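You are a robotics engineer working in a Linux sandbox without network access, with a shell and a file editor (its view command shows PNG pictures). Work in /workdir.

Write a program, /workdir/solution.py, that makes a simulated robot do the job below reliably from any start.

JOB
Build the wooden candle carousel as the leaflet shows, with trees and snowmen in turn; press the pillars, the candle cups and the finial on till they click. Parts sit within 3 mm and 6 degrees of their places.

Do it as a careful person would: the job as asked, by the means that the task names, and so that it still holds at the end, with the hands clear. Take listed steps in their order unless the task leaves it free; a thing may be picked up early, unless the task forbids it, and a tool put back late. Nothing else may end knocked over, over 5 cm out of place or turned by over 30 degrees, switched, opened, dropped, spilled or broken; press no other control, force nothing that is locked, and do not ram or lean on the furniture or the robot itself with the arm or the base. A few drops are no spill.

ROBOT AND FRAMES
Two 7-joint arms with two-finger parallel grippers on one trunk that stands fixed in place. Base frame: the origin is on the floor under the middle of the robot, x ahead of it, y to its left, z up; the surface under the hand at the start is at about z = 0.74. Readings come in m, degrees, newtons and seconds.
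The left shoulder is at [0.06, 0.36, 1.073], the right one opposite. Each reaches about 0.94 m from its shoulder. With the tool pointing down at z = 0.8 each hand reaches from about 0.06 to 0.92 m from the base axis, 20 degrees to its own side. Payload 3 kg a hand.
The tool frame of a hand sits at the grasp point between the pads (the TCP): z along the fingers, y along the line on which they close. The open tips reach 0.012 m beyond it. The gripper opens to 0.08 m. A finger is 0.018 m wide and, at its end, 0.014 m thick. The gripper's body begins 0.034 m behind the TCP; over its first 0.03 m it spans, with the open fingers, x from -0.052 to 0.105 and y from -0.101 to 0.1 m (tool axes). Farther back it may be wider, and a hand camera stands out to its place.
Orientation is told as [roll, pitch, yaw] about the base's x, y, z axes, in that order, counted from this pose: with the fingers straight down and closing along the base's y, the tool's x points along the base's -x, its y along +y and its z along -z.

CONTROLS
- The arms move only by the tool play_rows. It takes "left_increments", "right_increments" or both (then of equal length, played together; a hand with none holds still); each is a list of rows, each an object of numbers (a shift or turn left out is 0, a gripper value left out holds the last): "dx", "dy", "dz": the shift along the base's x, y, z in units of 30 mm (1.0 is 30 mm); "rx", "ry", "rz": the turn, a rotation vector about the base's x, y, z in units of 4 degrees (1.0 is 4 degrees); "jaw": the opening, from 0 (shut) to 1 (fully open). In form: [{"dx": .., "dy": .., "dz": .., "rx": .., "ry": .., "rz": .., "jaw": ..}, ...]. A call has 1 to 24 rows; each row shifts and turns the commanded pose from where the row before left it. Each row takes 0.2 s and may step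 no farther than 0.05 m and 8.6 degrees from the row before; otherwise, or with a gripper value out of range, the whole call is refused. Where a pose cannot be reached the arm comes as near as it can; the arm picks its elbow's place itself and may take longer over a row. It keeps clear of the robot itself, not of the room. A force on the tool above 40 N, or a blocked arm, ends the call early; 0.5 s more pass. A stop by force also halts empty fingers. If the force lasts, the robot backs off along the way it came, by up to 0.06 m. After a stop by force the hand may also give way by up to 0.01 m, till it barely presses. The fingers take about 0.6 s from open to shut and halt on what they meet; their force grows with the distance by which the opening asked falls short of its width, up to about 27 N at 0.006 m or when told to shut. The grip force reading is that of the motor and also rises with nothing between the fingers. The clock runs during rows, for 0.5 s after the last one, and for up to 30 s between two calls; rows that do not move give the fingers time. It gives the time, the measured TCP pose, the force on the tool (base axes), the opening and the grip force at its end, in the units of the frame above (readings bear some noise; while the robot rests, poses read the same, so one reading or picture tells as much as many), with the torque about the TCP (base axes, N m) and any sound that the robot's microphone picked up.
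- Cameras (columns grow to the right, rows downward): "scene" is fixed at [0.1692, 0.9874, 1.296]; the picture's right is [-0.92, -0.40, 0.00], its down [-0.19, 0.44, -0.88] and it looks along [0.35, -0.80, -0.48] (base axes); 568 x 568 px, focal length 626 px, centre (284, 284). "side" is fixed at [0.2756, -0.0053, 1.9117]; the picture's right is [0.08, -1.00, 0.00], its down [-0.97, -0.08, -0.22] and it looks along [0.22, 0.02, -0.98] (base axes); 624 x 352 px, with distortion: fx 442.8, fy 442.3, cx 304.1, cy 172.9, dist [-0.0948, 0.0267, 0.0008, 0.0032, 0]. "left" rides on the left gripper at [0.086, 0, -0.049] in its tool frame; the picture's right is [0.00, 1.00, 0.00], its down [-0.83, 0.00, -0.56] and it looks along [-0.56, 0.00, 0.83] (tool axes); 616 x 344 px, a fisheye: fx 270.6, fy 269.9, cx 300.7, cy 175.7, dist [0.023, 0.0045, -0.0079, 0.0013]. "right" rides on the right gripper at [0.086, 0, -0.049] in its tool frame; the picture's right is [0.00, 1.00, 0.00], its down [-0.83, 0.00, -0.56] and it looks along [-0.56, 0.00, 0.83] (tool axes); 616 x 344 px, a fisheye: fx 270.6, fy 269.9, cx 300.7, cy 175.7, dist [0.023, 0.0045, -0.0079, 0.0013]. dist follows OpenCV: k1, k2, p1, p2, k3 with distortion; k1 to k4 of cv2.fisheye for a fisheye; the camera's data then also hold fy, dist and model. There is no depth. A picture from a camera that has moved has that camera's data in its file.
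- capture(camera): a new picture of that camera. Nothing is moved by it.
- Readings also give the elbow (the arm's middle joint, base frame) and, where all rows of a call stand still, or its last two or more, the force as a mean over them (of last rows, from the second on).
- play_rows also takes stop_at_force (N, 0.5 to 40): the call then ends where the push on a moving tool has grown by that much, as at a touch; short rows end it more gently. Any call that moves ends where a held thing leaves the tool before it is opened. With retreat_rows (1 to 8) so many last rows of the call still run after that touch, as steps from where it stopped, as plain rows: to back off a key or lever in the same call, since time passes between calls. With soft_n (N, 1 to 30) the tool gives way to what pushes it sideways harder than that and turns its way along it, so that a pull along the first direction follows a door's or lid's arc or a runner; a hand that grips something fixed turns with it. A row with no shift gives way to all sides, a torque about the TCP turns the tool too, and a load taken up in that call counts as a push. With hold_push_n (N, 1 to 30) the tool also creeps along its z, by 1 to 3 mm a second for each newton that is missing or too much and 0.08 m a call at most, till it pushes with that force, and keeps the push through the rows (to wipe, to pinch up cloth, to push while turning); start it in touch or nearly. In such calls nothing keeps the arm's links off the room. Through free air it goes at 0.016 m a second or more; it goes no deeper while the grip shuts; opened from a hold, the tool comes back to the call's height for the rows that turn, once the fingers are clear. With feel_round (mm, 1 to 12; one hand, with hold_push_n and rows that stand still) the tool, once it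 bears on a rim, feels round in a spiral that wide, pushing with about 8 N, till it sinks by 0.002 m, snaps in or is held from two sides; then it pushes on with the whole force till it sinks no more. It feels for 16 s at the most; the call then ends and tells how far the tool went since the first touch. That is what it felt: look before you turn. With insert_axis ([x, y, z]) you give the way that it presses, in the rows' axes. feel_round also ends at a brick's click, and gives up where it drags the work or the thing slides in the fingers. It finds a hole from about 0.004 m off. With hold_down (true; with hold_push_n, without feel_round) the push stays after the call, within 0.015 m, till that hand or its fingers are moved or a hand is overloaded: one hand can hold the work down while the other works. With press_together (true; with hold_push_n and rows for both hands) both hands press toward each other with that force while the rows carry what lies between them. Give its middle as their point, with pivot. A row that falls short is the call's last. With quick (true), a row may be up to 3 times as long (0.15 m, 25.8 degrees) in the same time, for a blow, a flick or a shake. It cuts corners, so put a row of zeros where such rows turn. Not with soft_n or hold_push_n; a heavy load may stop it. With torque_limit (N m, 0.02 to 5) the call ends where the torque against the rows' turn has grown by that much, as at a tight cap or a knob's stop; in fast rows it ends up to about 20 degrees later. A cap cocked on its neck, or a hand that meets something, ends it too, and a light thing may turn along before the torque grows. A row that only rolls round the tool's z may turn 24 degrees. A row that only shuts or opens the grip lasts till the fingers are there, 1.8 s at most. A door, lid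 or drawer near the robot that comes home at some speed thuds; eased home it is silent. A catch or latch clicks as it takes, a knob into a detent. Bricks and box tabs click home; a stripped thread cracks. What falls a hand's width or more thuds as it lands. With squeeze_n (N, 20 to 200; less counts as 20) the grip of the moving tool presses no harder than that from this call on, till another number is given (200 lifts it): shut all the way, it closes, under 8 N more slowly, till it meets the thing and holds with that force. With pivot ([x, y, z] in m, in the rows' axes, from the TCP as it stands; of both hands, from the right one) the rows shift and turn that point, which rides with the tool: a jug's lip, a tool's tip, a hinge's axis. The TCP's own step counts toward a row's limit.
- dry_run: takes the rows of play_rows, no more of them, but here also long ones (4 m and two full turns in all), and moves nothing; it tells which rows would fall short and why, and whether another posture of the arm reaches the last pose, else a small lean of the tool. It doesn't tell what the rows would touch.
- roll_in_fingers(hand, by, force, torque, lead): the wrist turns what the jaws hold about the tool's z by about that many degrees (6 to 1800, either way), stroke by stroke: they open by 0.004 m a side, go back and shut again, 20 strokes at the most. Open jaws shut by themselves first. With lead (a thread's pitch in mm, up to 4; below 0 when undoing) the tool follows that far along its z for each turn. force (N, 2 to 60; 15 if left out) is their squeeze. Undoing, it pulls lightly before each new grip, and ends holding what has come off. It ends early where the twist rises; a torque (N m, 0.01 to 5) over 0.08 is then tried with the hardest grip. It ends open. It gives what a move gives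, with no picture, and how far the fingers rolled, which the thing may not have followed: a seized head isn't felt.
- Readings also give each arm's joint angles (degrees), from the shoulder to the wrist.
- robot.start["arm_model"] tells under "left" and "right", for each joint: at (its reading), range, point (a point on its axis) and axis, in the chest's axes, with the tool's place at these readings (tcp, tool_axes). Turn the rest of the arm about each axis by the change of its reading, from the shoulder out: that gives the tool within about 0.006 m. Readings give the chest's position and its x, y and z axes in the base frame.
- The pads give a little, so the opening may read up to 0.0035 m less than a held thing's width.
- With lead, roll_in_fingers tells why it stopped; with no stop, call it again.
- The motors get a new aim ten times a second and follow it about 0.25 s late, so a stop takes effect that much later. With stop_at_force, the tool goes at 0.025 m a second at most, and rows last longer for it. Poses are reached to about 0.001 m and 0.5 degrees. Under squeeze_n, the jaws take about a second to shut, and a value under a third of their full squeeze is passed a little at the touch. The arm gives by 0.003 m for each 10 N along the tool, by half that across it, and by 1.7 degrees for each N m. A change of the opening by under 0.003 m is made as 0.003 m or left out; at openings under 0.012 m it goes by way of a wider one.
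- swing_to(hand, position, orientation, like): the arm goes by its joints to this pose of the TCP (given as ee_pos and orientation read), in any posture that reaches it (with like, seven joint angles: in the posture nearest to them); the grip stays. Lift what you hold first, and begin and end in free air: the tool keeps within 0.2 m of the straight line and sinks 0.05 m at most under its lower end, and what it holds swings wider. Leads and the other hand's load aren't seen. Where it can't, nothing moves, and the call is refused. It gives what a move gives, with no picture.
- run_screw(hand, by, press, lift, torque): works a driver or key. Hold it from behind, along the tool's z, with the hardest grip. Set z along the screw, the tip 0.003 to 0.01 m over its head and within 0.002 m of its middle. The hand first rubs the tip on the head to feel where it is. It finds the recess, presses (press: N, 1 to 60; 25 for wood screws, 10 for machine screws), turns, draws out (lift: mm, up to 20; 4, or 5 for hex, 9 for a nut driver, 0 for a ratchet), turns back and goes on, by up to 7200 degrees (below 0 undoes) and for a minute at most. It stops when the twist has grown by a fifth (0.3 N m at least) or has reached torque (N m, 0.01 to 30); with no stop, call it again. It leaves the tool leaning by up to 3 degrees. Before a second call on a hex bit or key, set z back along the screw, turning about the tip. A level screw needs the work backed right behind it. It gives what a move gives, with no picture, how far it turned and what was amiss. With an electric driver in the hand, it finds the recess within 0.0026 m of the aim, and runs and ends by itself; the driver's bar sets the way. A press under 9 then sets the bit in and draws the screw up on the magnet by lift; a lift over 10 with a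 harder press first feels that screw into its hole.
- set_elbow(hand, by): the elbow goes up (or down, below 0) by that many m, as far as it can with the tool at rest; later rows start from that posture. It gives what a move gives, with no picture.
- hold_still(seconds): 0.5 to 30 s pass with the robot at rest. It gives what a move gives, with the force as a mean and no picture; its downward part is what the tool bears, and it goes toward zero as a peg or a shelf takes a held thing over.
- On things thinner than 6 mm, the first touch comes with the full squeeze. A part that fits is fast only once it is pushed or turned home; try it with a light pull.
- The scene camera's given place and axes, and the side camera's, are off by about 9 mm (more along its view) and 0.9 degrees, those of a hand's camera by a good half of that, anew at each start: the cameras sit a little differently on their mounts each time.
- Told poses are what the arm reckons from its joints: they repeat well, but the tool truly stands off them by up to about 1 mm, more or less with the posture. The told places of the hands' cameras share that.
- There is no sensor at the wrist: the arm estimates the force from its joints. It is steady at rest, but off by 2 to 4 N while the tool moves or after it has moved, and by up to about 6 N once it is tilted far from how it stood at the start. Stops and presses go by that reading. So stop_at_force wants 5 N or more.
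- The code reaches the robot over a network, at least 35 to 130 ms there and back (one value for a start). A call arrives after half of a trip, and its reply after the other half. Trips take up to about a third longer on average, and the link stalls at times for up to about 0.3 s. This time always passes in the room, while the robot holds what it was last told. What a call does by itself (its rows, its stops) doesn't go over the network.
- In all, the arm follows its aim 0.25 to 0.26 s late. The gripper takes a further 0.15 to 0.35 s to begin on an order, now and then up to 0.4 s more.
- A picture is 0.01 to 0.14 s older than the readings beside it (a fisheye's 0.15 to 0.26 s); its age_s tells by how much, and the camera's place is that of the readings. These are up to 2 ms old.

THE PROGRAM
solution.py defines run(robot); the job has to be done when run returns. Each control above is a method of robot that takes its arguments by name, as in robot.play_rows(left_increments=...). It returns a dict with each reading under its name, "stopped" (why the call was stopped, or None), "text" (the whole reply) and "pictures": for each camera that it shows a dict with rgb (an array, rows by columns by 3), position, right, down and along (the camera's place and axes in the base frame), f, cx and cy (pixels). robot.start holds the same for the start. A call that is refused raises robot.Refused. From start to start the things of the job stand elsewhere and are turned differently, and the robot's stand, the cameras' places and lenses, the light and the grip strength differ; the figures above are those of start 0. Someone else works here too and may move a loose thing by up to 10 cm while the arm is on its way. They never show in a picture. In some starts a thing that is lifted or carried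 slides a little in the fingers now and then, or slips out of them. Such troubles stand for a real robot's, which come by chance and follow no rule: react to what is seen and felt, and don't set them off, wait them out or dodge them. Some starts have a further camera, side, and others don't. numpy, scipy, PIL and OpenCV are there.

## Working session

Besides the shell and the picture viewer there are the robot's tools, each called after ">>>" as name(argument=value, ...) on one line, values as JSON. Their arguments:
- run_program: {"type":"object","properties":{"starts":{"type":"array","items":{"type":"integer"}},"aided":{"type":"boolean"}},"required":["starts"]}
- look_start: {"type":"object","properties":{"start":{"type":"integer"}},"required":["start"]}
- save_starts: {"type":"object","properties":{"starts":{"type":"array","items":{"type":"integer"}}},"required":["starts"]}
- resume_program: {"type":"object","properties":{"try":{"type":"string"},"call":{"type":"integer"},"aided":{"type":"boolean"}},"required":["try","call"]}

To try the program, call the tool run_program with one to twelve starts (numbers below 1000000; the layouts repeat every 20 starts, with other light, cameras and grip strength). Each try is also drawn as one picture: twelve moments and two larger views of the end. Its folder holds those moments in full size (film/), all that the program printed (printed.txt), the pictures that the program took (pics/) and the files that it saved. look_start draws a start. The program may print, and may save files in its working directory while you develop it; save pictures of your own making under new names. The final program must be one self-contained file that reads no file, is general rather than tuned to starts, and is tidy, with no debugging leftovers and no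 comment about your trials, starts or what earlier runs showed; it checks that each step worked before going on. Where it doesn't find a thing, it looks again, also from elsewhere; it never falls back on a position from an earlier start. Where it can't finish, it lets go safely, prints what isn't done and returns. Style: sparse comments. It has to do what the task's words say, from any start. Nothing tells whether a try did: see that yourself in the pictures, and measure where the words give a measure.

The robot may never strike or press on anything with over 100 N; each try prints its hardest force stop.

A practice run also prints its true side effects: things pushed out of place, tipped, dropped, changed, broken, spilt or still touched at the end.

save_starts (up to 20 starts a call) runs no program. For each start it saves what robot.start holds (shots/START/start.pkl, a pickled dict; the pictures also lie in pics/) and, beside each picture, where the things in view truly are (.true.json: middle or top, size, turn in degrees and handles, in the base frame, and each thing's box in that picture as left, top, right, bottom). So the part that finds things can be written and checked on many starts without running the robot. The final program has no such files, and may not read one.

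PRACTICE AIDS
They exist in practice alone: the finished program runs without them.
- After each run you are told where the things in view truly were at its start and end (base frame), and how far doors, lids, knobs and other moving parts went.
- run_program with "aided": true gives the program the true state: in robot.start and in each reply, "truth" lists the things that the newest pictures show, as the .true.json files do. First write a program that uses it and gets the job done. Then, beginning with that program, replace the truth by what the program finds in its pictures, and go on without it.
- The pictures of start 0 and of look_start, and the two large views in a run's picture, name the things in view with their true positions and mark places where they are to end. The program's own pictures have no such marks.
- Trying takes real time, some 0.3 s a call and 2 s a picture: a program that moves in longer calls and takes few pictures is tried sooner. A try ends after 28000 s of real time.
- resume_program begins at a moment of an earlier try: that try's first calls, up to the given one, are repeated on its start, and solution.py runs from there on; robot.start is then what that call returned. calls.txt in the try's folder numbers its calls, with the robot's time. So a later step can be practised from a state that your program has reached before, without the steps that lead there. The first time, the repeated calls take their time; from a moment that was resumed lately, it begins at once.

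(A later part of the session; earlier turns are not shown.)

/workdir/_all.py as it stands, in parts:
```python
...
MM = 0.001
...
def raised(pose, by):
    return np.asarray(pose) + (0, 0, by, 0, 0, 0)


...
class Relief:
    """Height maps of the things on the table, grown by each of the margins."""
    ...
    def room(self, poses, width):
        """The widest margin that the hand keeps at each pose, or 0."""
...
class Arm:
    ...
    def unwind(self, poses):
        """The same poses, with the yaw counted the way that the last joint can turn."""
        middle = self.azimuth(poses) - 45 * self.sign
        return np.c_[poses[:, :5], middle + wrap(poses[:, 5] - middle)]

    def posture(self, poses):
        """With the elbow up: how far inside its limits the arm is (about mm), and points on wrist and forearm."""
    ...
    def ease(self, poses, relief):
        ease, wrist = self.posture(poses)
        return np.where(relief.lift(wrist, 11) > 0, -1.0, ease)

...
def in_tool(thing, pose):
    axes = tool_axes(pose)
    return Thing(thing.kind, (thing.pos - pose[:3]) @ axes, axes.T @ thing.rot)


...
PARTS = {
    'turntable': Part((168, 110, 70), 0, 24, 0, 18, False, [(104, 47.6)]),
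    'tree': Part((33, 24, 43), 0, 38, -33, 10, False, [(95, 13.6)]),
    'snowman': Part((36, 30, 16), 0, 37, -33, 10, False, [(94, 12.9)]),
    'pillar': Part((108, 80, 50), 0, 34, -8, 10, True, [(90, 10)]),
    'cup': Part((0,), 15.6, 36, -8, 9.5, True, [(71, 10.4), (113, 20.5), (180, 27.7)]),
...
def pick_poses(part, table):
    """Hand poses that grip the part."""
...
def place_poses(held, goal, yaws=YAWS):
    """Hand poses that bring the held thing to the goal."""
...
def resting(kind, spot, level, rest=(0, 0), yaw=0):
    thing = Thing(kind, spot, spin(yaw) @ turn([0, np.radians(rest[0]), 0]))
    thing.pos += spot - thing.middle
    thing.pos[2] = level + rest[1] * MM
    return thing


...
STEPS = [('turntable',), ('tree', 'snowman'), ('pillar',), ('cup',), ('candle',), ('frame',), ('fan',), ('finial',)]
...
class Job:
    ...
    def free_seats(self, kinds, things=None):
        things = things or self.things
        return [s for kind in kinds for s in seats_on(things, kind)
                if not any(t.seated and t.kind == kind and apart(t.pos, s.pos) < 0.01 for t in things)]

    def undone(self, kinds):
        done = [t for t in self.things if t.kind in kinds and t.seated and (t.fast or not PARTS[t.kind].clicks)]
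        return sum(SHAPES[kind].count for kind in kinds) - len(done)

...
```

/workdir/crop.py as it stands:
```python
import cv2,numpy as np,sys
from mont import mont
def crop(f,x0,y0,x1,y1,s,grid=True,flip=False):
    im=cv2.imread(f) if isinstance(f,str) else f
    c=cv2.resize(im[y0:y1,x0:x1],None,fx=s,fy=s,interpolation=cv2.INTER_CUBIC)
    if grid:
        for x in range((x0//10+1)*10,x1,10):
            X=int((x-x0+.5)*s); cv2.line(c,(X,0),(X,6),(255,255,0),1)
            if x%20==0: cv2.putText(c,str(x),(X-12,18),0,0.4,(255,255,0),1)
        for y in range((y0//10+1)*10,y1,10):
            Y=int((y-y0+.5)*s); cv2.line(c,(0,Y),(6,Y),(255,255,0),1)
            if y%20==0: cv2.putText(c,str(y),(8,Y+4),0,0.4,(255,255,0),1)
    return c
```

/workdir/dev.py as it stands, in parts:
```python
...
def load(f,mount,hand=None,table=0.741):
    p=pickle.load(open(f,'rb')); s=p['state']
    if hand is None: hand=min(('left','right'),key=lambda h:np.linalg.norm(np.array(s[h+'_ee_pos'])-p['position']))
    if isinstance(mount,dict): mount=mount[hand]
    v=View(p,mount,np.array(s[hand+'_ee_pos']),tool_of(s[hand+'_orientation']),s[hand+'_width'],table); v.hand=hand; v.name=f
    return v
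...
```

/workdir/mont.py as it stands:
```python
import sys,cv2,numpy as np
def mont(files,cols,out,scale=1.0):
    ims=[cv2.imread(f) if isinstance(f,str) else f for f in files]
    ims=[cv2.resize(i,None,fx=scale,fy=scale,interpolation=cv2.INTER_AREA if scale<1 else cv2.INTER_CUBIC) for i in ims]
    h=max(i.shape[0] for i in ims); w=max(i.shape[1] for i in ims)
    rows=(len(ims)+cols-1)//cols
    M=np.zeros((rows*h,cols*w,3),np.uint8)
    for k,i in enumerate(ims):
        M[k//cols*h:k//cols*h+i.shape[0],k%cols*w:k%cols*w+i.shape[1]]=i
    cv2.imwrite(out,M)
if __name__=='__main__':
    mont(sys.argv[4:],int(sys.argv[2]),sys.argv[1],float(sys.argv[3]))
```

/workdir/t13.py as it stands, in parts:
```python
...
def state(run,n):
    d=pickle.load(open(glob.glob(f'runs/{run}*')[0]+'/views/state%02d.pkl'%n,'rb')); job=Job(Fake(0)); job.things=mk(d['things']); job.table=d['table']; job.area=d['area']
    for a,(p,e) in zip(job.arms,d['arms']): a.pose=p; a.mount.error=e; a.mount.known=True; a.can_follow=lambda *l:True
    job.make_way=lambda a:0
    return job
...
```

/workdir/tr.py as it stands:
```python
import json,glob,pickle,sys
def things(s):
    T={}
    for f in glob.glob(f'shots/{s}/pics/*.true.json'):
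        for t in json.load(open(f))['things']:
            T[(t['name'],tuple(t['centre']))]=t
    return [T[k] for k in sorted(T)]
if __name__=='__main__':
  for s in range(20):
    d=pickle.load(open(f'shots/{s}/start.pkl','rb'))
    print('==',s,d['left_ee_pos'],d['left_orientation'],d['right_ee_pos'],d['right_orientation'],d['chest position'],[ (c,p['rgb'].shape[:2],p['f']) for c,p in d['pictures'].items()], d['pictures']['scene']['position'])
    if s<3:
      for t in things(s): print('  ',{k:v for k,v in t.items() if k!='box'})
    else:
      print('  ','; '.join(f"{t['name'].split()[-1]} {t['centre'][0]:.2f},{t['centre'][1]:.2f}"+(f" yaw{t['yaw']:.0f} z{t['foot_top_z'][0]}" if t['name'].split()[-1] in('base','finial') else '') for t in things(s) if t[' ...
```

```bash
cd /workdir; sed -n 331,640p src/f_job.py; cat build.py devnote.py drops.py dropcfg.py
```

```text
            angle = wrap(part.yaw - before.yaw)
        elif abs(part.axis[2]) < 0.9:
            angle = wrap(bearing(part.axis) - bearing(before.axis))
        pick[:3] = part.middle + spin(angle) @ (pick[:3] - before.middle)
        pick[2] = pick[2] if part.upright else move.pick[2]
        pick[5] += angle
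        arm.move([at_height(pick, arm.pose[2]), raised(pick, 0.012)], 0.012)
        pick[:2] += (arm.pose - arm.measured)[:2]
        part.sure = False
        arm.move(pick, 0.003, stop_at_force=8)
        arm.jaws(0)
        if arm.width < 0.002:
            raise Trouble(f'the {part.kind} was missed')
        arm.held = squared_up(in_tool(part, arm.measured))
        self.things.remove(part)
        arm.move(raised(arm.pose, 0.02), 0.007, settle=1)
        self.see_held(arm, self.look(arm))

    def let_go(self, arm):
        part = arm.holding()
        if part.tip < 10:
            part.rot = spin(part.yaw)
        arm.held = None
        self.things.append(part)
        arm.jaws(max(PARTS[part.kind].opening * MM, arm.width + 0.008))
        arm.move(raised(arm.pose, 0.06), 0.015, settle=1)
        return part

    def set_down(self, arm, goal, place):
        poses = place_poses(arm.held, goal, [place[5]])
        poses[:, 5] = place[5] + wrap(poses[:, 5] - place[5])
        place = poses[np.abs(poses[:, 5] - place[5]).argmin()]
        self.travel(arm, raised(place, 0.025), pace=0.03)
        arm.follow(raised(place, -0.001), 0.002, stop_at_force=6)
        self.let_go(arm)

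    def put_aside(self, arm):
        """Sets what the hand holds down on a free spot, upright if it can."""
        planner, spec, options = Planner([arm], self.things, self.table), PARTS[arm.held.kind], []
        for spot in planner.free_spots(arm.held.kind, self.area, arm.pose, 6):
            for rest, yaw in [((0, 0), 0)] + list(itertools.product(spec.rests, range(0, 360, 45))):
                goal = resting(arm.held.kind, spot, self.table, rest, yaw)
                poses = place_poses(arm.held, goal)
                poses[:, 2] = np.maximum(poses[:, 2], self.table + 0.017)
                rated = planner.rate(poses, max(spec.opening * MM, arm.width + 0.008), planner.relief)
                options += [(cost + goal.tip / 20 + abs(pose[5] - arm.pose[5]) / 200, goal, pose)
                            for cost, pose in zip(*rated.get(arm, ((), ())))]
        if not options:
            raise Trouble(f'no place for the {arm.held.kind}')
        self.set_down(arm, *min(options, key=lambda o: o[0])[1:])

    def aim(self, arm, seat, yaw, height):
        """The pose that holds the part at that height over its seat."""
        seat.pos = min(seats_on(self.things, seat.kind), key=lambda s: apart(s.pos, seat.pos)).pos
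        if seat.kind == 'frame':
            seat.rot = self.one('base').rot @ spin(45)
        return raised(place_poses(arm.held, seat, [yaw])[0], height)

    def fit(self, arm, seat, yaw):
        """Puts the held part on its seat."""
        spec, views = PARTS[seat.kind], []
        depth = spec.depth * MM
        self.travel(arm, self.aim(arm, seat, yaw, depth + HOVER), pace=0.03)
        for height in (depth + 5 * MM, depth + 2 * MM):
            views.append(self.look(arm))
            self.see_held(arm, views[-1])
            self.track(views[-1:], [arm.holding()])
            if seat.kind in ('tree', 'snowman'):
                self.find_turn(views[-1:], self.things, (0, -9, 9), [arm.holding()])
            pose = self.aim(arm, seat, yaw, height)
            pose[:2] += (arm.holding(arm.pose).pos - arm.holding().pos)[:2]
            arm.move([at_height(pose, arm.pose[2]), pose], 0.008, settle=2)
            note('aimed', seat, (arm.holding().pos - seat.pos) / MM)
        arm.clicked = False
        for ahead, across in FEELS:
            pose = self.aim(arm, seat, yaw, -MM)
            pose[:3] += spin(yaw) @ (ahead, across, 0) * MM
            pose[:2] += (arm.holding(arm.pose).pos - arm.holding().pos)[:2] * (not ahead and not across)
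            arm.follow([at_height(pose, arm.pose[2]), pose], 1.5 * MM, stop_at_force=10)
            gap = arm.holding().pos[2] - seat.pos[2]
            note('pushed', seat.kind, ahead, across, (arm.holding().pos - seat.pos) / MM)
            if gap < (4 if spec.clicks else 2) * MM:
                break
            arm.move(raised(arm.pose, 2 * MM), 0.002)
        else:
            raise Trouble(f'the {seat.kind} does not go on')
        if spec.clicks:
            self.push_home(arm)
        part = self.let_go(arm)
        self.check_seat(arm, part, seat)

    def push_home(self, arm):
        rest = arm.push
        for force in PRESSES:
            if not arm.clicked:
                more = max(force - max(arm.push - min(rest, 3), 0), 5)
                arm.follow(raised(arm.pose, -(3 + 0.4 * more) * MM), 0.8 * MM, stop_at_force=more)
        arm.follow(at_height(arm.pose, arm.measured[2]))

    def check_seat(self, arm, part, seat):
        view = self.look(arm)
        self.track([view])
        if part.kind in ('tree', 'snowman'):
            self.find_turn([view], self.things, (0, -9, 9, -18, 18))
        self.things.remove(part)
        seat.pos = min(seats_on(self.things, seat.kind), key=lambda s: apart(s.pos, seat.pos)).pos
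        part.pos, part.rot = seat.pos.copy(), spin(part.yaw)
        fitted = part.copy()
        share = refine([view], [fitted], (0.7, 0.7, 3, 2, 2, 3 * bool(part.shape.period)), (5, 3, 2, 1.5), self.things)
        note('check', part.kind, share, (fitted.pos - seat.pos) / MM, fitted.tip, arm.clicked)
        self.things.append(part)
        if not arm.clicked and (share < 0.3 or np.linalg.norm(fitted.pos - seat.pos) > 4 * MM):
            part.pos, part.rot = fitted.pos, fitted.rot
            raise Trouble(f'the {part.kind} does not sit in its place')
        part.seated, part.fast = True, arm.clicked
        if part.shape.period:
            part.rot = spin(fitted.yaw)

    def reach_for(self, poses, opening, without):
        """The arm and pose, of those given, that suit best."""
        planner = Planner(self.arms, [t for t in self.things if t not in without], self.table)
        options = [(cost + 2 * apart(arm.pose, pose), arm, pose)
                   for arm, rated in planner.rate(poses, opening, planner.relief).items() for cost, pose in zip(*rated)]
        if not options:
            raise Trouble('no arm reaches it')
        return min(options, key=lambda o: o[0])[1:]

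    def press(self, part):
        """Presses a part home with the tips of the shut fingers."""
        poses = grid_of_poses((0,), YAWS)
        poses[:, :3] = part.pos + UP * (part.shape.height + 12 * MM)
        arm, pose = self.reach_for(poses, 0, [part])
        self.travel(arm, raised(pose, 0.04), 0.0)
        before = part.pos.copy()
        self.track([self.look(arm)])
        pose[:3] += part.pos - before
        arm.clicked = False
        arm.move([at_height(pose, arm.pose[2]), raised(pose, 0.008)], 0.008)
        arm.follow(raised(pose, -0.002), 1.5 * MM, stop_at_force=8)
        self.push_home(arm)
        gap = arm.measured[2] - pose[2]
        arm.move(raised(pose, 0.06), 0.015)
        note('press', part, gap / MM, arm.clicked)
        if not arm.clicked and gap > MM:
            raise Trouble(f'the {part.kind} does not click')
        part.fast = True

    def turn_table(self, angle):
        """Turns the turntable by its spindle."""
        table = self.one('turntable')
        poses = grid_of_poses((0,), YAWS)
        poses[:, :3] = table.pos + UP * PARTS['turntable'].heights[0] * MM
        relief = Relief([t for t in self.things if t is not table], self.table)
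        options = []
        for arm in self.arms:
            for pose in arm.unwind(poses):
                sweep = pose + np.outer(np.linspace(0, angle, 7), np.eye(6)[5])
                if relief.room(sweep, 0.03).min() > 4:
                    options.append((min(arm.ease(sweep, relief).min(), 70) - 50 * apart(arm.pose, pose), arm, sweep))
        _, arm, sweep = max(options, key=lambda o: o[0])
        self.travel(arm, raised(sweep[0], 0.05), 0.03)
        before = table.pos.copy()
        self.track([self.look(arm)])
        sweep[:, :3] += table.pos - before
        arm.move([at_height(sweep[0], arm.pose[2]), sweep[0]], 0.012)
        arm.jaws(0)
        arm.move(sweep, 0.02, settle=1)
        arm.jaws(0.03)
        self.things = turned(self.things, angle)
        arm.move(raised(arm.pose, 0.05), 0.015, settle=2)
        view = self.look(arm)
        self.track([view])
        self.find_turn([view], self.things, range(-36, 37, 9))

    # Choosing and doing the next move

    def first_reachable(self, moves):
        for move in moves[:10]:
            arm, others = move.arm, Relief([t for t in self.things if t is not move.part], self.table)
            self.make_way(arm)
            legs = [arm.route(arm.pose, move.pick, others, move.opening)]
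            if move.goal:
                above = raised(move.place, PARTS[move.part.kind].depth * MM + HOVER)
                carry = arm.route(move.pick, above, others, move.opening, in_tool(move.part, move.pick))
                legs.append(carry if carry is None else np.vstack([carry, move.place]))
            if all(leg is not None for leg in legs) and arm.can_follow(*legs):
                return move
        return None

    def make_room(self, kinds, parts):
        """Turns the turntable if that makes the next move much easier."""
        planner, options = Planner(self.arms, self.things, self.table), []
        cost = min([m.cost for m in planner.direct(parts, self.free_seats(kinds))[:1]] + [99])
        for angle in () if cost <= 4 else range(-160, 181, 20) if kinds[0] == 'tree' else (-40, -20, 20, 40):
            planner.suppose(turned(self.things, angle))
            options += [(m.cost + 1.5 + abs(angle) / 180, angle)
                        for m in planner.direct(parts, self.free_seats(kinds, planner.things))[:1]]
        if options and min(options)[0] < cost:
            note('turn options', cost, sorted(options)[:3])
            self.turn_table(min(options)[1])

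    def best_move(self, kinds, parts, seats):
        """Straight to a seat if that is easy, else by way of the table."""
        planner = Planner(self.arms, self.things, self.table)
        move = self.first_reachable(planner.direct(parts, seats)) if seats else None
        if seats and (move is None or move.cost > 5):
            onward = planner
            if kinds[0] == 'tree':
                onward = Planner(self.arms, [t for t in self.things if not (t.seated and t.kind in kinds)], self.table)
                seats = [Thing(kind, p) for kind in kinds for p in self.one('turntable').world(ring(FIGURE_RING, DISC_TOP) * MM)]
            relays = [m for part in ([move.part] if move else parts) for m in planner.relays(part, seats, self.area, onward)]
            relay = self.first_reachable(sorted(relays, key=lambda m: m.cost))
            if relay is not None and (move is None or relay.cost + 2.5 < move.cost):
                move = relay
        if move is None or not move.part.upright and planner.pinch(move) > 6:
            grips = [m for part in ([move.part] if move else parts) for m in planner.any_grips(part)]
            grip = self.first_reachable(sorted(grips, key=lambda m: m.cost)[::3])
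            if grip is not None and (move is None or grip.cost < planner.pinch(move) + 1):
                move = grip
        return move

    def advance(self, kinds):
        unpressed = [t for t in self.things if t.kind in kinds and t.seated and PARTS[t.kind].clicks and not t.fast]
        strays = [t for t in self.loose(PARTS) if apart(t.middle, self.one('base').pos) < 0.12]
        if unpressed and not strays:
            return self.press(unpressed[0])
        parts = [t for t in strays if t.kind in kinds] or strays or self.loose(kinds)
        if not parts or not self.free_seats(kinds) and not strays:
            raise Trouble('a part is missing')
        if not strays and kinds[0] in ('tree', 'cup', 'candle'):
            self.make_room(kinds, parts)
        seats = self.free_seats(kinds) if len(strays) < 2 and parts[0].kind in kinds else []
        move = self.best_move(kinds, parts, seats)
        if move is None:
            raise Trouble(f'no way to move the {parts[0].kind}')
        note('move', move)
        self.take(move)
        if move.goal is None:
            self.put_aside(move.arm)
        elif move.goal in seats:
            self.fit(move.arm, move.goal, move.place[5])
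        else:
            self.set_down(move.arm, move.goal, move.place)

    def free_hand(self, arm):
        """Sets down whatever the hand still holds, and lifts the hand."""
        arm.pose = arm.measured
        if arm.held and arm.width > 0.002:
            arm.move(raised(arm.pose, 0.02), 0.005)
            self.put_aside(arm)
        arm.held = None
        if arm.width < 0.024:
            arm.jaws(0.03)
        arm.follow(at_height(arm.pose, max(arm.pose[2], self.table + 0.26)), 0.02)

    def build(self):
        for arm in self.arms:
            arm.follow(at_height(arm.pose, max(arm.pose[2], TRAVEL_HEIGHT)))
        setbacks, in_a_row, lost = 0, 0, True
        while setbacks < 40 and in_a_row < 8:
            try:
                if lost:
                    for arm in self.arms:
                        self.free_hand(arm)
                    self.survey(in_a_row and in_a_row - 1)
                    lost = False
                kinds = next((kinds for kinds in STEPS if self.undone(kinds)), None)
                if kinds is None:
                    return
                note('state', self)
                left = self.undone(kinds)
                self.advance(kinds)
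                if self.undone(kinds) < left:
                    in_a_row = 0
                else:
                    setbacks += 0.5
            except Trouble as trouble:
                print(f'{trouble}; looking again')
                note('TROUBLE', trouble)
                setbacks, in_a_row, lost = setbacks + 1, in_a_row + 1, True


def run(robot):
    job = Job(robot)
    note("job", job)
    job.build()
    for arm in job.arms:
        try:
            job.free_hand(arm)
            job.park(arm)
        except Trouble as trouble:
            print(trouble)
    left = [' and '.join(kinds) for kinds in STEPS if job.undone(kinds)]
    print('Not done: ' + ', '.join(left) if left else 'The carousel is built.')
import glob,sys,re
src=''.join(open(f).read() for f in sorted(glob.glob('/workdir/src/[a-z]_*.py')))
if len(sys.argv)>1 and sys.argv[1]=='final':
    src=''.join(l for l in src.splitlines(True) if not l.lstrip().startswith('note('))
else:
    src+=open('/workdir/devnote.py').read()
    for f in sys.argv[1:]: src+=open(f).read()
open('/workdir/solution.py','w').write(src); compile(src,'s','exec'); print(len(src.splitlines()),'lines')


import pickle as _pk, time as _time, os as _os
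_LOG = None
_N = {'pic': 0, 'state': 0, 't0': _time.time(), 't': 0.0}
def _f(x):
    if isinstance(x, Thing):
        return '<%s %.1f %.1f %.1f tip%.1f %.1f%s>' % (x.kind, *(x.pos * 1000), x.tip, x.yaw if x.tip < 20 and x.shape.period else bearing(x.axis), ' S' * x.seated)
    if isinstance(x, Move):
        return 'cost %.1f %s %s pick %s -> %s place %s' % (x.cost, x.arm.side, _f(x.part), _f(x.pick), _f(x.goal), _f(x.place) if x.goal else '[0 0 0|0 0 0] open %.0f' % (x.opening * 1000))
    if isinstance(x, (float, np.floating)): return '%.2f' % x
    if isinstance(x, np.ndarray) and x.shape == (6,) and abs(x[2]) > 0.6 and abs(x[2]) < 1.4 and abs(x[0]) < 1.1: return '[%.1f %.1f %.1f|%.1f %.1f %.1f]' % (*(x[:3] * 1000), *x[3:])
    if isinstance(x, (np.ndarray, list, tuple)): return '[' + ' '.join(map(_f, x)) + ']'
    return str(x)
def note(tag, *a):
    global _LOG
    if _os.environ.get('NOTE') == 'off': return
    if _LOG is None: _LOG = open('log.txt', 'w') if not _os.environ.get('NOTE') else __import__('sys').stdout
    if tag == 'resume':
        return
    if tag == 'play':
        arm, n, o = a; r = arm.reading; s = arm.side; _N['t'] = r['time_s']
        a = (s[0], n, o or '', arm.measured, 'F', r[s + '_ft_force'], 'w%.1f' % (arm.width * 1000), 'q', [round(q) for q in r[s + '_joint angles']], (r['stopped'] or '')[:70], r.get('heard') or '', [k for k in r if 'reach' in k] or '')
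        tag = '  play'
    if tag == 'picture':
        arm, p, pose = a; _N['pic'] += 1
        d = {k: v for k, v in p.items() if k != 'rgb'}
        job = _N.get('job')
        th = [(t.kind, t.pos, t.rot, t.seated, t.fast) for t in job.things] if job else []
        _os.makedirs('views', exist_ok=True)
        _pk.dump(dict(pic=d, png=cv2.imencode('.png', p['rgb'])[1], pose=pose, width=arm.width, side=arm.side, error=arm.mount.error, things=th, table=job.table if job else 0.741,
                      held=(arm.held.kind, arm.held.pos, arm.held.rot) if arm.held else None), open('views/%03d.pkl' % _N['pic'], 'wb'))
        a = (_N['pic'],)
    if tag == 'job':
        _N['job'] = a[0]; return
    if tag == 'state':
        job = a[0]; _N['state'] += 1
        _os.makedirs('views', exist_ok=True)
        _pk.dump(dict(things=[(t.kind, t.pos, t.rot, t.seated, t.fast) for t in job.things], table=job.table, area=job.area, time=_N['t'],
                      arms=[(m.pose, m.mount.error) for m in job.arms]), open('views/state%02d.pkl' % _N['state'], 'wb'))
        a = (_N['state'], 'real %.0f' % (_time.time() - _N['t0']))
    print('%.1f' % _N['t'], tag, *map(_f, a), file=_LOG, flush=True)


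# test harness: lets parts fall on the way to their seats
_fit, _go = Job.fit, Job.go
_D = {'armed': False, 'rng': None, 'last': None, 'n': 0}
def _fit2(self, arm, seat, yaw):
    if _D['rng'] is None:
        _D['rng'] = np.random.default_rng(int(arm.robot.start['pictures']['scene']['rgb'].sum()) % 100000)
        _D['from'] = _D['rng'].choice(DROP_FROM)
    step = next(i for i, kinds in enumerate(STEPS) if seat.kind in kinds)
    key = (seat.kind, self.undone(STEPS[step]))
    _D['armed'] = key != _D['last'] and step >= _D['from'] and _D['n'] < DROP_MAX and _D['rng'].random() < DROP_P[step]
    if _D['armed']:
        _D['last'] = key
        _D['n'] += 1
    return _fit(self, arm, seat, yaw)
def _go2(self, arm, pose, jaw=None, pace=0.04):
    if not (arm.held and _D['armed']):
        return _go(self, arm, pose, jaw, pace)
    _D['armed'] = False
    route = arm.route(arm.pose, pose, Relief(self.things, self.table), arm.width, arm.held)
    marks = arm.spaced(route, pace)
    k = min(int(len(marks) * _D['rng'].uniform(0.45, 1.1)), len(marks) - 1)
    rows = arm.rows(marks[:k + 1]) + [{'dx': 0.0}] * (k == len(marks) - 1) * 3
    rows[max(len(rows) - 4, 0)]['jaw'] = min((arm.width + 0.016) / 0.08, 1)
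    cut = max(len(rows) - 12, 0)
    for first in range(0, cut, 24):
        arm.play(rows[first:min(first + 24, cut)])
    arm.play(rows[cut:])
    arm.pose = marks[k]
    arm.jaws(0)
    note('TROUBLE', 'DROP', arm.held.kind, 'r%.0f' % (1000 * apart(arm.holding().pos, self.one('base').pos)), 'h%.0f' % (1000 * (arm.holding().pos[2] - self.table)))
    raise Trouble('dropped')
Job.fit, Job.go = _fit2, _go2

DROP_FROM, DROP_MAX = (0, 1, 2, 3, 4), 4
DROP_P = (0.3, 0.5, 0.4, 0.4, 0.4, 0.4, 0.4, 0.5)
```

```bash
cd /workdir; for s in 112 113 115; do echo "=== $s"; python3 tb.py 009_start$s | cut -c1-220; done; cat lg.py tb.py | head -60
```

```text
=== 112
009_start112
   ex 4 <780 392 771 tip120 -86> [0.31 <779 394 764 tip109 -84> 0.19 <812 344 832 tip96 86> 0.14 <777 363 804 tip63 39>]
   ex 4 <603 394 750 tip83 44> [1.00 <603 394 750 tip83 44> 1.00 <603 394 750 tip83 44> 0.99 <603 394 750 tip84 44>]
   ex 5 None [0.34 <393 119 890 tip69 -119> 0.31 <396 107 892 tip71 123> 0.31 <407 89 890 tip73 139>]
   ex 5 None [0.18 <686 77 908 tip122 82> 0.14 <572 -194 869 tip50 5> 0.14 <650 -167 908 tip93 -154>] !! not found: snowman
631 r pillar c0.0 p-8/-8: #83 !! DROP pillar r66 h71 !! dropped !snap18 press <pillar 472.1 176.7 763.0 tip0.0 0.0 S> -0.24 True
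982 r candle c0.3 p-8/-8: #126 !! DROP candle r238 h44 !! dropped turn7.46
1054 l candle c0.3 p-8/-8: #138 t.43 t.36 P13.2..x13.. P12.8 !! the candle does not go on turn-13.27
   ex 4 <440 -59 740 tip0 0> [1.00 <440 -59 740 tip0 0> 1.00 <440 -59 740 tip0 0> 1.00 <440 -59 740 tip0 -166>]
1296 r candle c0.3 p-8/-8: #161 SLID !! DROP candle r107 h74 !! dropped turn12.09
1552 l fan c0.5 p0/0: #193 !! DROP fan r172 h120 !! dropped turn-6.28
=== 113
009_start113
   ex 4 <786 138 748 tip84 -111> [0.96 <785 138 749 tip83 -112> 0.96 <785 138 749 tip84 -112> 0.95 <785 138 750 tip84 -112>]
420 r pillar c0.0 p-8/-8: #54 !! DROP pillar r220 h72 !! dropped
   ex 4 <668 -118 749 tip89 40> [0.80 <668 -117 750 tip90 39> 0.79 <668 -117 750 tip90 39> 0.74 <669 -117 753 tip91 39>]
584 r pillar c0.0 p-8/-8: #75 at0.60 !! DROP pillar r123 h71 !! dropped
715 l pillar c0.0 p-8/-8: #92 !! DROP pillar r140 h41 !! dropped
   ex 4 <594 201 749 tip89 -17> [0.69 <704 165 751 tip90 162> 0.64 <595 200 750 tip89 -17> 0.64 <595 200 750 tip89 -17>]
884 r pillar c10.0 p-8/82: #113 h.66 SLID P1.3 !snap10 C0.6 [-0.0 0.0 -0.4] 0.2
1148 l candle c0.6 p-16/-16: #143 SLID !! DROP candle r88 h89 !! dropped turn-2.76
   ex 4 <545 178 777 tip1 -50> [0.77 <546 179 778 tip1 -115> 0.56 <543 169 780 tip10 72> 0.35 <538 177 856 tip170 6>]
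1505 l finial c8.9 p0/0: GRIP48 #184 h.14 !! the finial is not in the fingers as it should be !! the base is not in sight !! the base is not in sight turn8.74
   ex 4 <704 335 747 tip79 -98> [0.95 <703 335 749 tip83 -94> 0.95 <703 335 749 tip82 -94> 0.94 <703 335 749 tip82 -94>]
=== 115
009_start115
   ex 4 <656 180 749 tip83 164> [0.98 <656 180 750 tip84 165> 0.98 <656 180 750 tip84 165> 0.98 <656 180 750 tip84 165>]
212 l snowman c0.6 p-36/-36: #30 !! DROP snowman r45 h142 !! dropped
341 l tree c1.4 p-33/-33: #47 !! DROP tree r33 h93 !! dropped
589 r pillar c0.0 p-8/-8: #81 !! DROP pillar r60 h119 !! dropped
   ex 4 <718 -6 750 tip90 -54> [0.83 <718 -6 750 tip89 -54> 0.82 <718 -6 750 tip89 -54> 0.82 <718 -6 750 tip89 -54>]
759 r pillar c8.8 p-16/0: GRIP64 #102 !stopped in row 7 (right hand): the arm was blocked (forearm  !! the right arm stopped: stopped in row 7 (right hand): the arm was b
   ex 4 <718 -6 750 tip90 -54> [0.79 <718 -6 750 tip89 -54> 0.78 <718 -6 750 tip89 -54> 0.78 <718 -6 750 tip89 -54>]
880 r pillar c8.8 p-16/0: GRIP64 #117 !! the pillar was missed turn3.00
   ex 4 <712 -9 750 tip90 -39> [0.82 <712 -8 750 tip89 -40> 0.82 <712 -8 750 tip89 -40> 0.65 <800 -82 750 tip89 139>]
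997 r pillar c6.5 p16/0: GRIP40 #132 !! the pillar was missed
   ex 4 <714 -7 750 tip90 -40> [0.84 <713 -6 750 tip89 -40> 0.84 <713 -6 750 tip89 -40> 0.84 <713 -6 750 tip89 -40>]
1112 r pillar c6.5 p16/0: GRIP40 #147 !! the pillar was missed
   ex 4 <710 -10 750 tip89 -34> [0.85 <710 -9 749 tip89 -34> 0.84 <710 -9 749 tip89 -34> 0.63 <806 -75 748 tip89 145>]
1222 r pillar c6.3 p16/0: GRIP34 #162 !stopped in row 5 (right hand): the held thing left the tool; !! the right arm stopped: stopped in row 5 (right hand): the held thin turn3.49
   ex 4 <706 -10 750 tip89 -20> [0.88 <705 -9 750 tip89 -20> 0.88 <706 -9 750 tip89 -20> 0.70 <813 -49 750 tip90 159>]
1335 r pillar c13.6 p0/-0: #177
1521 r cup c1.4 p-8/-8: #194 h.69 SLID !thud !! DROP cup r124 h170 !! dropped
1663 r cup c2.4 p-8/-8: #211 h.09 !! the cup is not in the fingers as it should be
   ex 4 <459 199 741 tip0 0> [0.84 <460 199 742 tip0 0> 0.84 <460 199 742 tip0 0> 0.60 <458 197 741 tip10 53>]
2105 l finial c7.4 p-16/0: GRIP60 #262
import sys,re,glob
def brief(f,t0=0,t1=1e9):
    out=[]; cur=''
    for l in open(f):
        w=l.split(); t=float(w[0]); tag=w[1]
        if not t0<=t<=t1: continue
        if tag=='move':
            m=re.search(r'cost (\S+) (\w)\w+ <(\w+) (\S+) (\S+).*?\|\S+ (\S+) (\S+)\].*\|\S+ (\S+) (\S+)\]',l)
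            out.append(cur); cur='%d %s %s c%s p%.0f/%.0f:'%(t,m[2],m[3],m[1],float(m[6]),float(m[8]))+(' GRIP'+w[-1] if 'open' in w else '')
        elif tag=='at': cur+=' at'+w[3] if float(w[3])<.65 else ''
        elif tag=='held':
            cur+=' h'+w[3][1:] if float(w[3])<.7 else ''
        elif tag=='slid': cur+=' SLID'+re.sub(r'(\.\d)\d',r'\1',' '.join(w[2:]))
        elif tag=='turn' and w[2]!='options' and abs(float(w[2]))>2.5: cur+=' turn'+w[2]
        elif tag in('elbow','swing'): cur+=' '+' '.join(w[1:])[:150]
        elif tag=='track': cur+=' t'+w[2][1:] if float(w[2])<.65 else ''
        elif tag=='pushed': cur+=' P%.1f'%float(w[7][:-1])
        elif tag=='check': cur+=' C'+re.sub(r'(\.\d)\d',r'\1',' '.join(w[3:-1]))
        elif tag=='picture': cur+=' #'+w[2] if ' #' not in cur else ''
        elif tag=='play':
            if 'snap' in l or 'thud' in l or 'click' in l: cur+=' !'+re.search(r'(snap|thud|click)',l)[1]+(re.search(r"force': (\d+)",l) or ['',''])[1]
            elif re.search(r"\] \S.*[a-z]{4}",l[l.index(' q '):]) and 'the force on the tool changed' not in l: cur+=' !'+l[l.index(' q '):].split(']',1)[1].strip()[:60]
        elif tag=='dry' and 'ok' not in w: cur+=' D('+(re.search(r'\(row \d+: ([^;)]*)',l) or ['','?'])[1][:32]+')'
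        elif tag=='examined': cur+='\n   ex %s %s'%(w[2],re.sub(r'(\d)\.\d\b',r'\1',re.sub(r'<\w+ ','<',' '.join(w[3:])))[:125])
        elif tag in('TROUBLE','press'): cur+=' '+' '.join(w[1:]).replace('TROUBLE','!!')[:70]
    out.append(cur); return '\n'.join(out)
if __name__=='__main__':
    for f in sorted(glob.glob('/workdir/runs/'+sys.argv[1]+'*/log.txt')): print(f.split('/')[-2]); print(re.sub(r'( D\([^)]*\))\1+',r'\1+',brief(f,*map(float,sys.argv[2:]))))
"""only the lines with trouble"""
import sys,glob,re
from lg import brief
for f in sorted(glob.glob('/workdir/runs/'+sys.argv[1]+'*/log.txt')):
    print(f.split('/')[-2]); L=re.sub(r'( D\([^)]*\))\1+',r'\1+',brief(f,*map(float,sys.argv[2:]))).splitlines()
    for l in L:
        if '!!' in l or 'GRIP' in l or l.startswith('   ex') or len(re.findall(r' P-?\d',l))>2 or re.search(r' c\d\d',l): print(re.sub(r' (P[-\d.]+)( P[-\d.]+){3,}( P[-\d.]+)',lambda m:' %s..x%d..%s'%(m[1],m[0].count('P'),m[3]),re.sub(r'SLID\S+ \[[^]]*\] \[[^]]*\]','SLID',l))[:230])
```

```bash
cd /workdir; python3 lg.py 009_start110 | cut -c1-170 | head -60; cat t13.py; cat dev.py
```

```text
009_start110
 #1
   ex 4 <544 245 750 tip84 179> [0.98 <543 246 750 tip84 179> 0.97 <543 246 750 tip83 179> 0.97 <543 246 750 tip84 179>]
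167 l turntable c0.2 p0/0: #25 P-0.5 C0.8 [0.3 0.2 -1.0] 0.3
206 r tree c0.4 p-36/-36: #30 P0.8 C0.8 [0.0 -0.7 1.3] 0.2
251 l tree c0.5 p-36/-36: #35 P0.5 C0.8 [-0.3 0.4 0.9] 0.1
295 r snowman c4.0 p-30/-30: #40 P-0.3 C0.9 [0.1 0.0 0.2] 0.0
337 r snowman c3.4 p0/0: GRIP31 #45
403 r snowman c1.1 p-33/-33: #49 P0.2 C0.9 [0.1 -0.2 0.2] 0.1
434 r pillar c0.0 p-8/-8: #54 h.57 P1.4 !snap17 C0.8 [-0.0 -0.4 0.2] 0.1
466 r pillar c0.1 p-8/-8: #59 P1.4 !snap16 C0.8 [-0.3 -0.3 0.3] 0.1
502 r pillar c0.9 p-16/-16: #64 P1.0 !snap16 C0.8 [-0.2 -0.3 -0.1] 0.2
549 l pillar c1.4 p-24/-24: #69 P1.7 !snap17 C0.8 [-0.0 0.3 0.5] 0.1
597 r cup c0.6 p-16/-16: #74 SLID0.9 [-0.3 0.4 -0.4] [0.4 -2.0 0.5] P0.8 !snap18 C0.9 [0.1 -0.4 0.3] 0.3
647 l cup c0.8 p-16/-16: #79 SLID0.8 [-0.1 0.0 -0.4] [-0.0 -1.8 0.0] P1.1 !snap15 C0.9 [0.0 0.1 0.6] 0.2
695 r cup c1.2 p-30/-30: #84 P1.4 !snap27 C0.9 [-0.2 0.4 0.2] 0.1
737 r cup c30.6 p-8/-8: #89
777 l cup c30.0 p-8/-8: #91 at0.24 !! the cup is not where it was
   ex 4 <540 -81 741 tip0 0> [0.82 <540 -80 741 tip0 0> 0.81 <540 -80 741 tip0 0> 0.62 <541 -79 768 tip173 -135>]
906 l cup c30.0 p-8/-8: #106 SLID0.9 [1.5 -0.0 -1.0] [0.0 2.2 0.0]
937 l cup c30.0 p-8/-8: #108
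962 l cup c30.0 p-8/-8: #110 SLID0.9 [1.0 -0.3 -0.6] [0.1 2.1 0.2]
987 l cup c30.0 p-8/-8: #112
1011 l cup c30.0 p-8/-8: #114
1041 l cup c30.0 p-8/-8: #116 SLID0.9 [1.9 -0.4 -1.0] [0.0 2.6 0.0]
1071 l cup c30.0 p-8/-8: #118 SLID0.9 [1.7 0.1 -0.3] [0.3 2.4 -0.1]
1101 l cup c30.0 p-8/-8: #120
1130 l cup c30.0 p-8/-8: #122
1160 l cup c30.0 p-8/-8: #124
1186 l cup c30.0 p-8/-8: #126
1218 l cup c30.0 p-8/-8: #128 SLID0.9 [1.8 -0.1 -0.9] [-0.0 2.5 0.0]
1247 l cup c30.0 p-8/-8: #130
1275 l cup c30.0 p-8/-8: #132
1305 l cup c30.0 p-8/-8: #134 SLID0.9 [0.4 -0.2 -0.2] [-0.9 1.6 0.0]
1333 l cup c30.0 p-8/-8: #136 SLID0.9 [0.5 0.2 0.0] [0.2 1.5 -0.0]
1363 l cup c30.0 p-8/-8: #138
1389 l cup c30.0 p-8/-8: #140
1422 l cup c30.0 p-8/-8: #142
1449 l cup c30.0 p-8/-8: #144
1477 l cup c30.0 p-8/-8: #146 SLID0.9 [1.4 -0.1 -0.7] [-0.0 1.7 0.0]
1507 l cup c30.0 p-8/-8: #148 SLID0.9 [0.9 0.5 -0.1] [0.5 1.7 -0.0]
1537 l cup c30.0 p-8/-8: #150 SLID0.9 [0.8 -0.2 -0.3] [0.0 1.8 0.0]
1569 l cup c30.0 p-8/-8: #152 SLID0.9 [1.8 -0.0 -1.0] [0.1 2.4 0.2]
1598 l cup c30.0 p-8/-8: #154 SLID0.9 [1.3 -0.4 -0.8] [-0.0 2.4 0.0]
1627 l cup c30.0 p-8/-8: #156
1657 l cup c30.0 p-8/-8: #158
1684 l cup c30.0 p-8/-8: #160
1712 l cup c30.0 p-8/-8: #162 SLID0.9 [0.9 -0.2 -0.4] [-0.1 1.6 0.2]
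1737 l cup c30.0 p-8/-8: #164
1768 l cup c30.0 p-8/-8: #166 at0.30 !! the cup is not where it was
   ex 4 <520 -143 741 tip0 0> [0.82 <520 -142 741 tip0 0> 0.81 <520 -142 741 tip0 0> 0.65 <520 -142 770 tip178 -100>]
1872 l cup c30.0 p-8/-8: #181 at0.00 !! the cup is not where it was turn-3.43
1953 l cup c7.9 p-16/-16: #192 SLID0.8 [0.5 -0.1 0.1] [0.2 1.8 0.1] P2.1 !snap13 t.64 C0.9 [-0.2 -0.0 0.7] 0.4
2004 r candle c0.3 p-8/-8: #197 !! DROP candle r105 h73 !! dropped
2090 r candle c0.3 p-8/-8: #209 t.59 P0.7 C0.9 [0.1 -0.0 0.5] 0.2
2120 r candle c0.4 p-8/-8: #214 P0.8 C0.9 [-0.1 -0.1 0.9] 0.4
2163 l candle c0.5 p-16/-16: #219 P0.5 C0.9 [-0.1 0.3 0.8] 0.2
2198 l candle c2.5 p0/0: #224 P10.6 P0.5 t.63 C0.9 [0.2 -0.2 1.5] 0.2
2233 l frame c1.3 p-16/-16: #229 !! DROP frame r6 h248 !! dropped turn7.64
   ex 5 None [0.23 <625 168 806 tip92 30> 0.12 <667 140 796 tip31 96> 0.12 <664 140 800 tip141 89>]
from dev import *
def state(run,n):
    d=pickle.load(open(glob.glob(f'runs/{run}*')[0]+'/views/state%02d.pkl'%n,'rb')); job=Job(Fake(0)); job.things=mk(d['things']); job.table=d['table']; job.area=d['area']
    for a,(p,e) in zip(job.arms,d['arms']): a.pose=p; a.mount.error=e; a.mount.known=True; a.can_follow=lambda *l:True
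    job.make_way=lambda a:0
    return job
if __name__=='__main__':
    job=state(sys.argv[1],int(sys.argv[2])); job.take=lambda m:False; job.turn_table=lambda a:(print('turn',a),setattr(job,'things',turned(job.things,a)))
    t0=time.time(); job.advance(next(k for k in STEPS if job.undone(k))); print(time.time()-t0)
import glob,pickle,time,sys,os,json
_src=''.join(open(f).read() for f in sorted(glob.glob('/workdir/src/[a-z]_*.py')))
os.environ.setdefault('NOTE','print')
open('/workdir/_all.py','w').write(_src+open('/workdir/devnote.py').read())
from _all import *
from crop import crop
from mont import mont
from tr import things as truth
np.set_printoptions(precision=4,suppress=True,linewidth=200)
def tool_of(o): return Rotation.from_euler('xyz',o,degrees=True).as_matrix()@np.diag([-1.,1,-1])
def load(f,mount,hand=None,table=0.741):
    p=pickle.load(open(f,'rb')); s=p['state']
    if hand is None: hand=min(('left','right'),key=lambda h:np.linalg.norm(np.array(s[h+'_ee_pos'])-p['position']))
    if isinstance(mount,dict): mount=mount[hand]
    v=View(p,mount,np.array(s[hand+'_ee_pos']),tool_of(s[hand+'_orientation']),s[hand+'_width'],table); v.hand=hand; v.name=f
    return v
def draw(v,things,s=3,others=(),pad=15,box=None,mask=False):
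    rows=visible_edges(v,things,others); UV=v.project(rows[:,:3])
    if box is None:
        if not len(UV): return np.zeros((10,10,3),np.uint8)
        box=(*np.maximum(UV.min(0).astype(int)-pad,0),*np.minimum(UV.max(0).astype(int)+pad,(616,344)))
    x0,y0,x1,y1=box; im=v.rgb[...,::-1].copy()
    if mask: im[v.clear<.5]//=2
    c=crop(im,x0,y0,x1,y1,s,grid=False)
    for u,r in zip(UV,rows): cv2.circle(c,(int((u[0]-x0+.5)*s),int((u[1]-y0+.5)*s)),1 if s>1.5 else 0,(0,255,0) if r[9]>=0 else (255,255,0),-1)
    return c
PAL=np.array([(200,160,120),(60,170,230),(40,70,130),(0,255,255),(0,0,255),(0,170,0),(255,255,255),(200,0,200)],np.float32)
def classes(v): return np.einsum('chw,ck->hwk',v.colours*(0.4+0.6*v.clear),PAL).astype(np.uint8)

def mk(l):
    out=[]
    for k,p,r,s,f in l:
        t=Thing(k,p,r); t.seated,t.fast=s,f; out.append(t)
    return out
def lv(run,n):
    d=pickle.load(open(glob.glob(f'/workdir/runs/{run}*')[0]+'/views/%03d.pkl'%n,'rb')); m=Mount(); m.error=d['error'].copy(); m.known=True
    v=View(dict(d['pic'],rgb=cv2.imdecode(d['png'],1)),m,d['pose'][:3],tool_axes(d['pose']),d['width'],d['table']); v.things=mk(d['things']); v.pose=d['pose']; v.side=d['side']; v.table=d['table']
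    v.held=Thing(d['held'][0],v.tcp+v.tool@d['held'][1],v.tool@d['held'][2]) if d['held'] else None
    return v
class Fake:
    class Refused(Exception): pass
    def __init__(s,n=0): s.start=pickle.load(open(f'/workdir/shots/{n}/start.pkl','rb'))
from _all import _f as fmt
```

```bash
cd /workdir; grep -n "state" runs/009_start110*/log.txt | sed -n 12,16p; cat > t19.py <<'E'
from t13 import *
job=state(sys.argv[1],int(sys.argv[2])); kinds=next(k for k in STEPS if job.undone(k))
for t in job.things:
    if t.kind in('base','leaflet','cup'): print(fmt(t))
seat=job.free_seats(kinds)[0]; print(fmt(seat))
part=resting(seat.kind,np.array([.5,0,0.]),job.table); rel=Relief(job.things,job.table)
P=pick_poses(part,job.table); P=P[P[:,5]==0]
yaws=np.arange(0,360,3)
for p in P:
    held=in_tool(part,p); poses=place_poses(held,seat,yaws); room=rel.room(poses,PARTS[seat.kind].opening*MM)
    s=''
    for a in job.arms:
        own=a.unwind(poses); e=a.posture(own)[0]; e2=a.ease(own,rel); e3=a.posture(raised(own,.1))[0]+15
        s+=' | '+a.side[0]+' '+' '.join('%d:r%d,e%d%s,%d'%(y,r,x,'W'*(x2<0<x),x3) for y,r,x,x2,x3 in zip(yaws,room,e,e2,e3) if r>0 and x>-25)
    print(p[4],list(yaws[room>0]),s)
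E
NOTE=off python3 t19.py 009_start110 14 | sed 's/np.int64//g' | cut -c1-600
```

```text
497:633.8 state 12 real 515
539:688.0 state 13 real 559
576:734.1 state 14 real 602
598:765.0 state 15 real 624
686:892.1 state 16 real 708
<base 677.4 97.5 741.7 tip0.0 1.9 S>
<leaflet 884.3 -14.4 742.8 tip0.0 -4.3>
<cup 521.1 65.4 742.0 tip0.0 0.0>
<cup 589.5 94.7 763.0 tip0.0 0.0 S>
<cup 674.5 185.5 763.0 tip0.0 0.0 S>
<cup 680.3 9.6 763.0 tip0.0 0.0 S>
<cup 765.4 100.4 763.0 tip0.0 0.0>
-36.0 [(150), (153), (156), (159), (162), (165), (168), (171), (174), (177), (180), (183), (186), (189), (192), (195), (198), (201), (204), (207), (210), (213), (216)]  | l  | r 
-33.0 [(153), (156), (159), (162), (165), (168), (171), (174), (177), (180), (183), (186), (189), (192), (195), (198), (201), (204), (207), (210), (213)]  | l  | r 
-30.0 [(153), (156), (159), (162), (165), (168), (171), (174), (177), (180), (183), (186), (189), (192), (195), (198), (201), (204), (207), (210)]  | l  | r Traceback (most recent call last):
  File "/workdir/t19.py", line 14, in <module>
    s+=' | '+a.side[0]+' '+' '.join('%d:r%d,e%d%s,%d'%(y,r,x,'W'*(x2<0<x),x3) for y,r,x,x2,x3 in zip(yaws,room,e,e2,e3) if r>0 and x>-25)
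                           ~~~~~~~~^^^^^^^^^^^^^^^^^^^^^^^^^^^^^^^^^^^^^^^^^^^^^^^^^^^^^^^^^^^^^^^^^^^^^^^^^^^^^^^^^^^^^^^^^^^^^^^^^^^^^^
  File "/workdir/t19.py", line 14, in <genexpr>
    s+=' | '+a.side[0]+' '+' '.join('%d:r%d,e%d%s,%d'%(y,r,x,'W'*(x2<0<x),x3) for y,r,x,x2,x3 in zip(yaws,room,e,e2,e3) if r>0 and x>-25)
                                                             ~~~^^~~~~~~~
TypeError: can't multiply sequence by non-int of type 'numpy.bool'
```

```bash
cd /workdir; cat > t19.py <<'E'
from t13 import *
job=state(sys.argv[1],int(sys.argv[2])); kinds=next(k for k in STEPS if job.undone(k))
seat=job.free_seats(kinds)[0]; print(fmt(seat))
part=resting(seat.kind,np.array([.5,0,0.]),job.table); rel=Relief(job.things,job.table)
P=pick_poses(part,job.table); P=P[P[:,5]==0]
yaws=np.arange(0,360,3)
def rng(y): 
    y=list(map(int,y)); return ' '.join('%d-%d'%(g[0],g[-1]) for g in np.split(y,np.flatnonzero(np.diff(y)>3)+1) if len(g))
for p in P:
    held=in_tool(part,p); poses=place_poses(held,seat,yaws); room=rel.room(poses,PARTS[seat.kind].opening*MM)
    s=''
    for a in job.arms:
        own=a.unwind(poses); e=a.posture(own)[0]; e2=a.ease(own,rel); e3=a.posture(raised(own,.1))[0]+15
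        s+=' | '+a.side[0]+' '+' '.join('%d:r%d,e%d%s,%d'%(y,r,x,'W'*int(x2<0<x),x3) for y,r,x,x2,x3 in zip(yaws,room,e,e2,e3) if r>0 and x>-10)[:150]
    print(p[4],rng(yaws[room>0]),s)
E
NOTE=off python3 t19.py 009_start110 14; python3 - <<'E'
from dev import *
import json
for s in range(20):
    f=glob.glob(f'/workdir/shots/{s}/pics/*scene*.true.json')[0]; d=json.load(open(f))
    d=d if isinstance(d,list) else d.get('things',d)
    print(s,[(t['name'][:12],np.round(t.get('middle',t.get('top')),3).tolist()) for t in d if 'base' in t['name'] or 'leaflet' in t['name']],end='; ')
E
```

```text
<cup 765.4 100.4 763.0 tip0.0 0.0>
-36.0 150-216  | l  | r 
-33.0 153-213  | l  | r 
-30.0 153-210  | l  | r 
-24.0 159-207  | l  | r 
-16.0 162-201  | l 183:r16,e-9,6 186:r16,e-8,7 189:r11,e-7,9 192:r11,e-5,10 195:r7,e-4,12 198:r7,e-2,14 201:r2,e0,16 | r 
-8.0 168-198  | l 168:r2,e15W,33 171:r4,e16W,33 174:r7,e16W,33 177:r7,e16W,34 180:r7,e17W,34 183:r7,e17W,35 186:r7,e18W,35 189:r7,e19W,36 192:r7,e19W,37 195:r4,e20W,38  | r 
0.0 174-189  | l 174:r2,e44W,62 177:r4,e44W,62 180:r2,e44W,62 183:r4,e44W,62 186:r2,e44W,62 189:r2,e44W,62 | r 
8.0 18-18 348-348  | l 18:r2,e21W,39 348:r2,e15W,33 | r 
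16.0 15-21 342-348  | l 15:r2,e-4,12 18:r4,e-2,14 21:r2,e0,16 | r 
24.0 0-24 339-357  | l  | r 
32.0 0-33 333-357  | l  | r 
40.0 0-36 327-357  | l  | r Traceback (most recent call last):
  File "<stdin>", line 6, in <module>
    return _wrapfunc(a, 'round', decimals=decimals, out=out)
    return _wrapit(obj, method, *args, **kwds)
    result = getattr(arr, method)(*args, **kwds)
TypeError: unsupported operand type(s) for *: 'NoneType' and 'float'
```

```bash
cd /workdir; cat tr.py | head -20; python3 - <<'E'
from dev import *
for s in range(20):
    T=truth(s); 
    if s==0: print(type(T), list(T)[:20] if isinstance(T,dict) else T[0])
E
cat t10.py
```

```text
import json,glob,pickle,sys
def things(s):
    T={}
    for f in glob.glob(f'shots/{s}/pics/*.true.json'):
        for t in json.load(open(f))['things']:
            T[(t['name'],tuple(t['centre']))]=t
    return [T[k] for k in sorted(T)]
if __name__=='__main__':
  for s in range(20):
    d=pickle.load(open(f'shots/{s}/start.pkl','rb'))
    print('==',s,d['left_ee_pos'],d['left_orientation'],d['right_ee_pos'],d['right_orientation'],d['chest position'],[ (c,p['rgb'].shape[:2],p['f']) for c,p in d['pictures'].items()], d['pictures']['scene']['position'])
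    if s<3:
      for t in things(s): print('  ',{k:v for k,v in t.items() if k!='box'})
    else:
      print('  ','; '.join(f"{t['name'].split()[-1]} {t['centre'][0]:.2f},{t['centre'][1]:.2f}"+(f" yaw{t['yaw']:.0f} z{t['foot_top_z'][0]}" if t['name'].split()[-1] in('base','finial') else '') for t in things(s) if t['name'].split()[-1] not in ('candle',)))
<class 'list'> {'name': 'candle cup', 'centre': [0.332, -0.179, 0.754], 'size': [0.032, 0.032, 0.028], 'yaw': 172.0, 'tilt': 0, 'foot_top_z': [0.74, 0.768]}
from dev import *
import _all
os.environ['NOTE']='off'
def sim(s):
    job=Job(Fake(s%20)); job.things=mk(pickle.load(open(f'world{s}.pkl','rb')))
    job.area=cv2.convexHull(np.float32([t.middle[:2] for t in job.things if t.kind!='leaflet']))
    out=[]; job.make_way=lambda a:0
    for a in job.arms: a.pose=a.park.copy(); a.can_follow=lambda *l:True
    def take(m):
        job.things.remove(m.part)
        r=Relief(job.things,job.table); op=PARTS[m.part.kind].opening*MM
        out.append('%s %s c%.1f p%d r%d/%d e%d/%d'%(m.part.kind[:4],m.arm.side[0],m.cost,m.place[4],*r.room(np.array([m.pick,m.place]),op),*m.arm.ease(np.array([m.pick,m.place]),r)))
        return True
    def fit(arm,seat,yaw):
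        t=seat.copy(); t.seated=t.fast=True; job.things.append(t)
    def set_down(arm,goal,place): job.things.append(goal.copy()); out[-1]='RELAY '+out[-1]
    def tt(a): job.things=turned(job.things,a); out.append('turn %d'%a)
    job.take,job.fit,job.set_down,job.turn_table=take,fit,set_down,tt
    t0=time.time()
    for i in range(30):
        kinds=next((k for k in STEPS if job.undone(k)),None)
        if kinds is None: break
        try: job.advance(kinds)
        except Trouble as e: out.append('TROUBLE '+str(e)); break
    print(s,'%.0fs'%(time.time()-t0),' | '.join(out),flush=True)
if __name__=='__main__':
    for s in map(int,sys.argv[1:]): sim(s)
```

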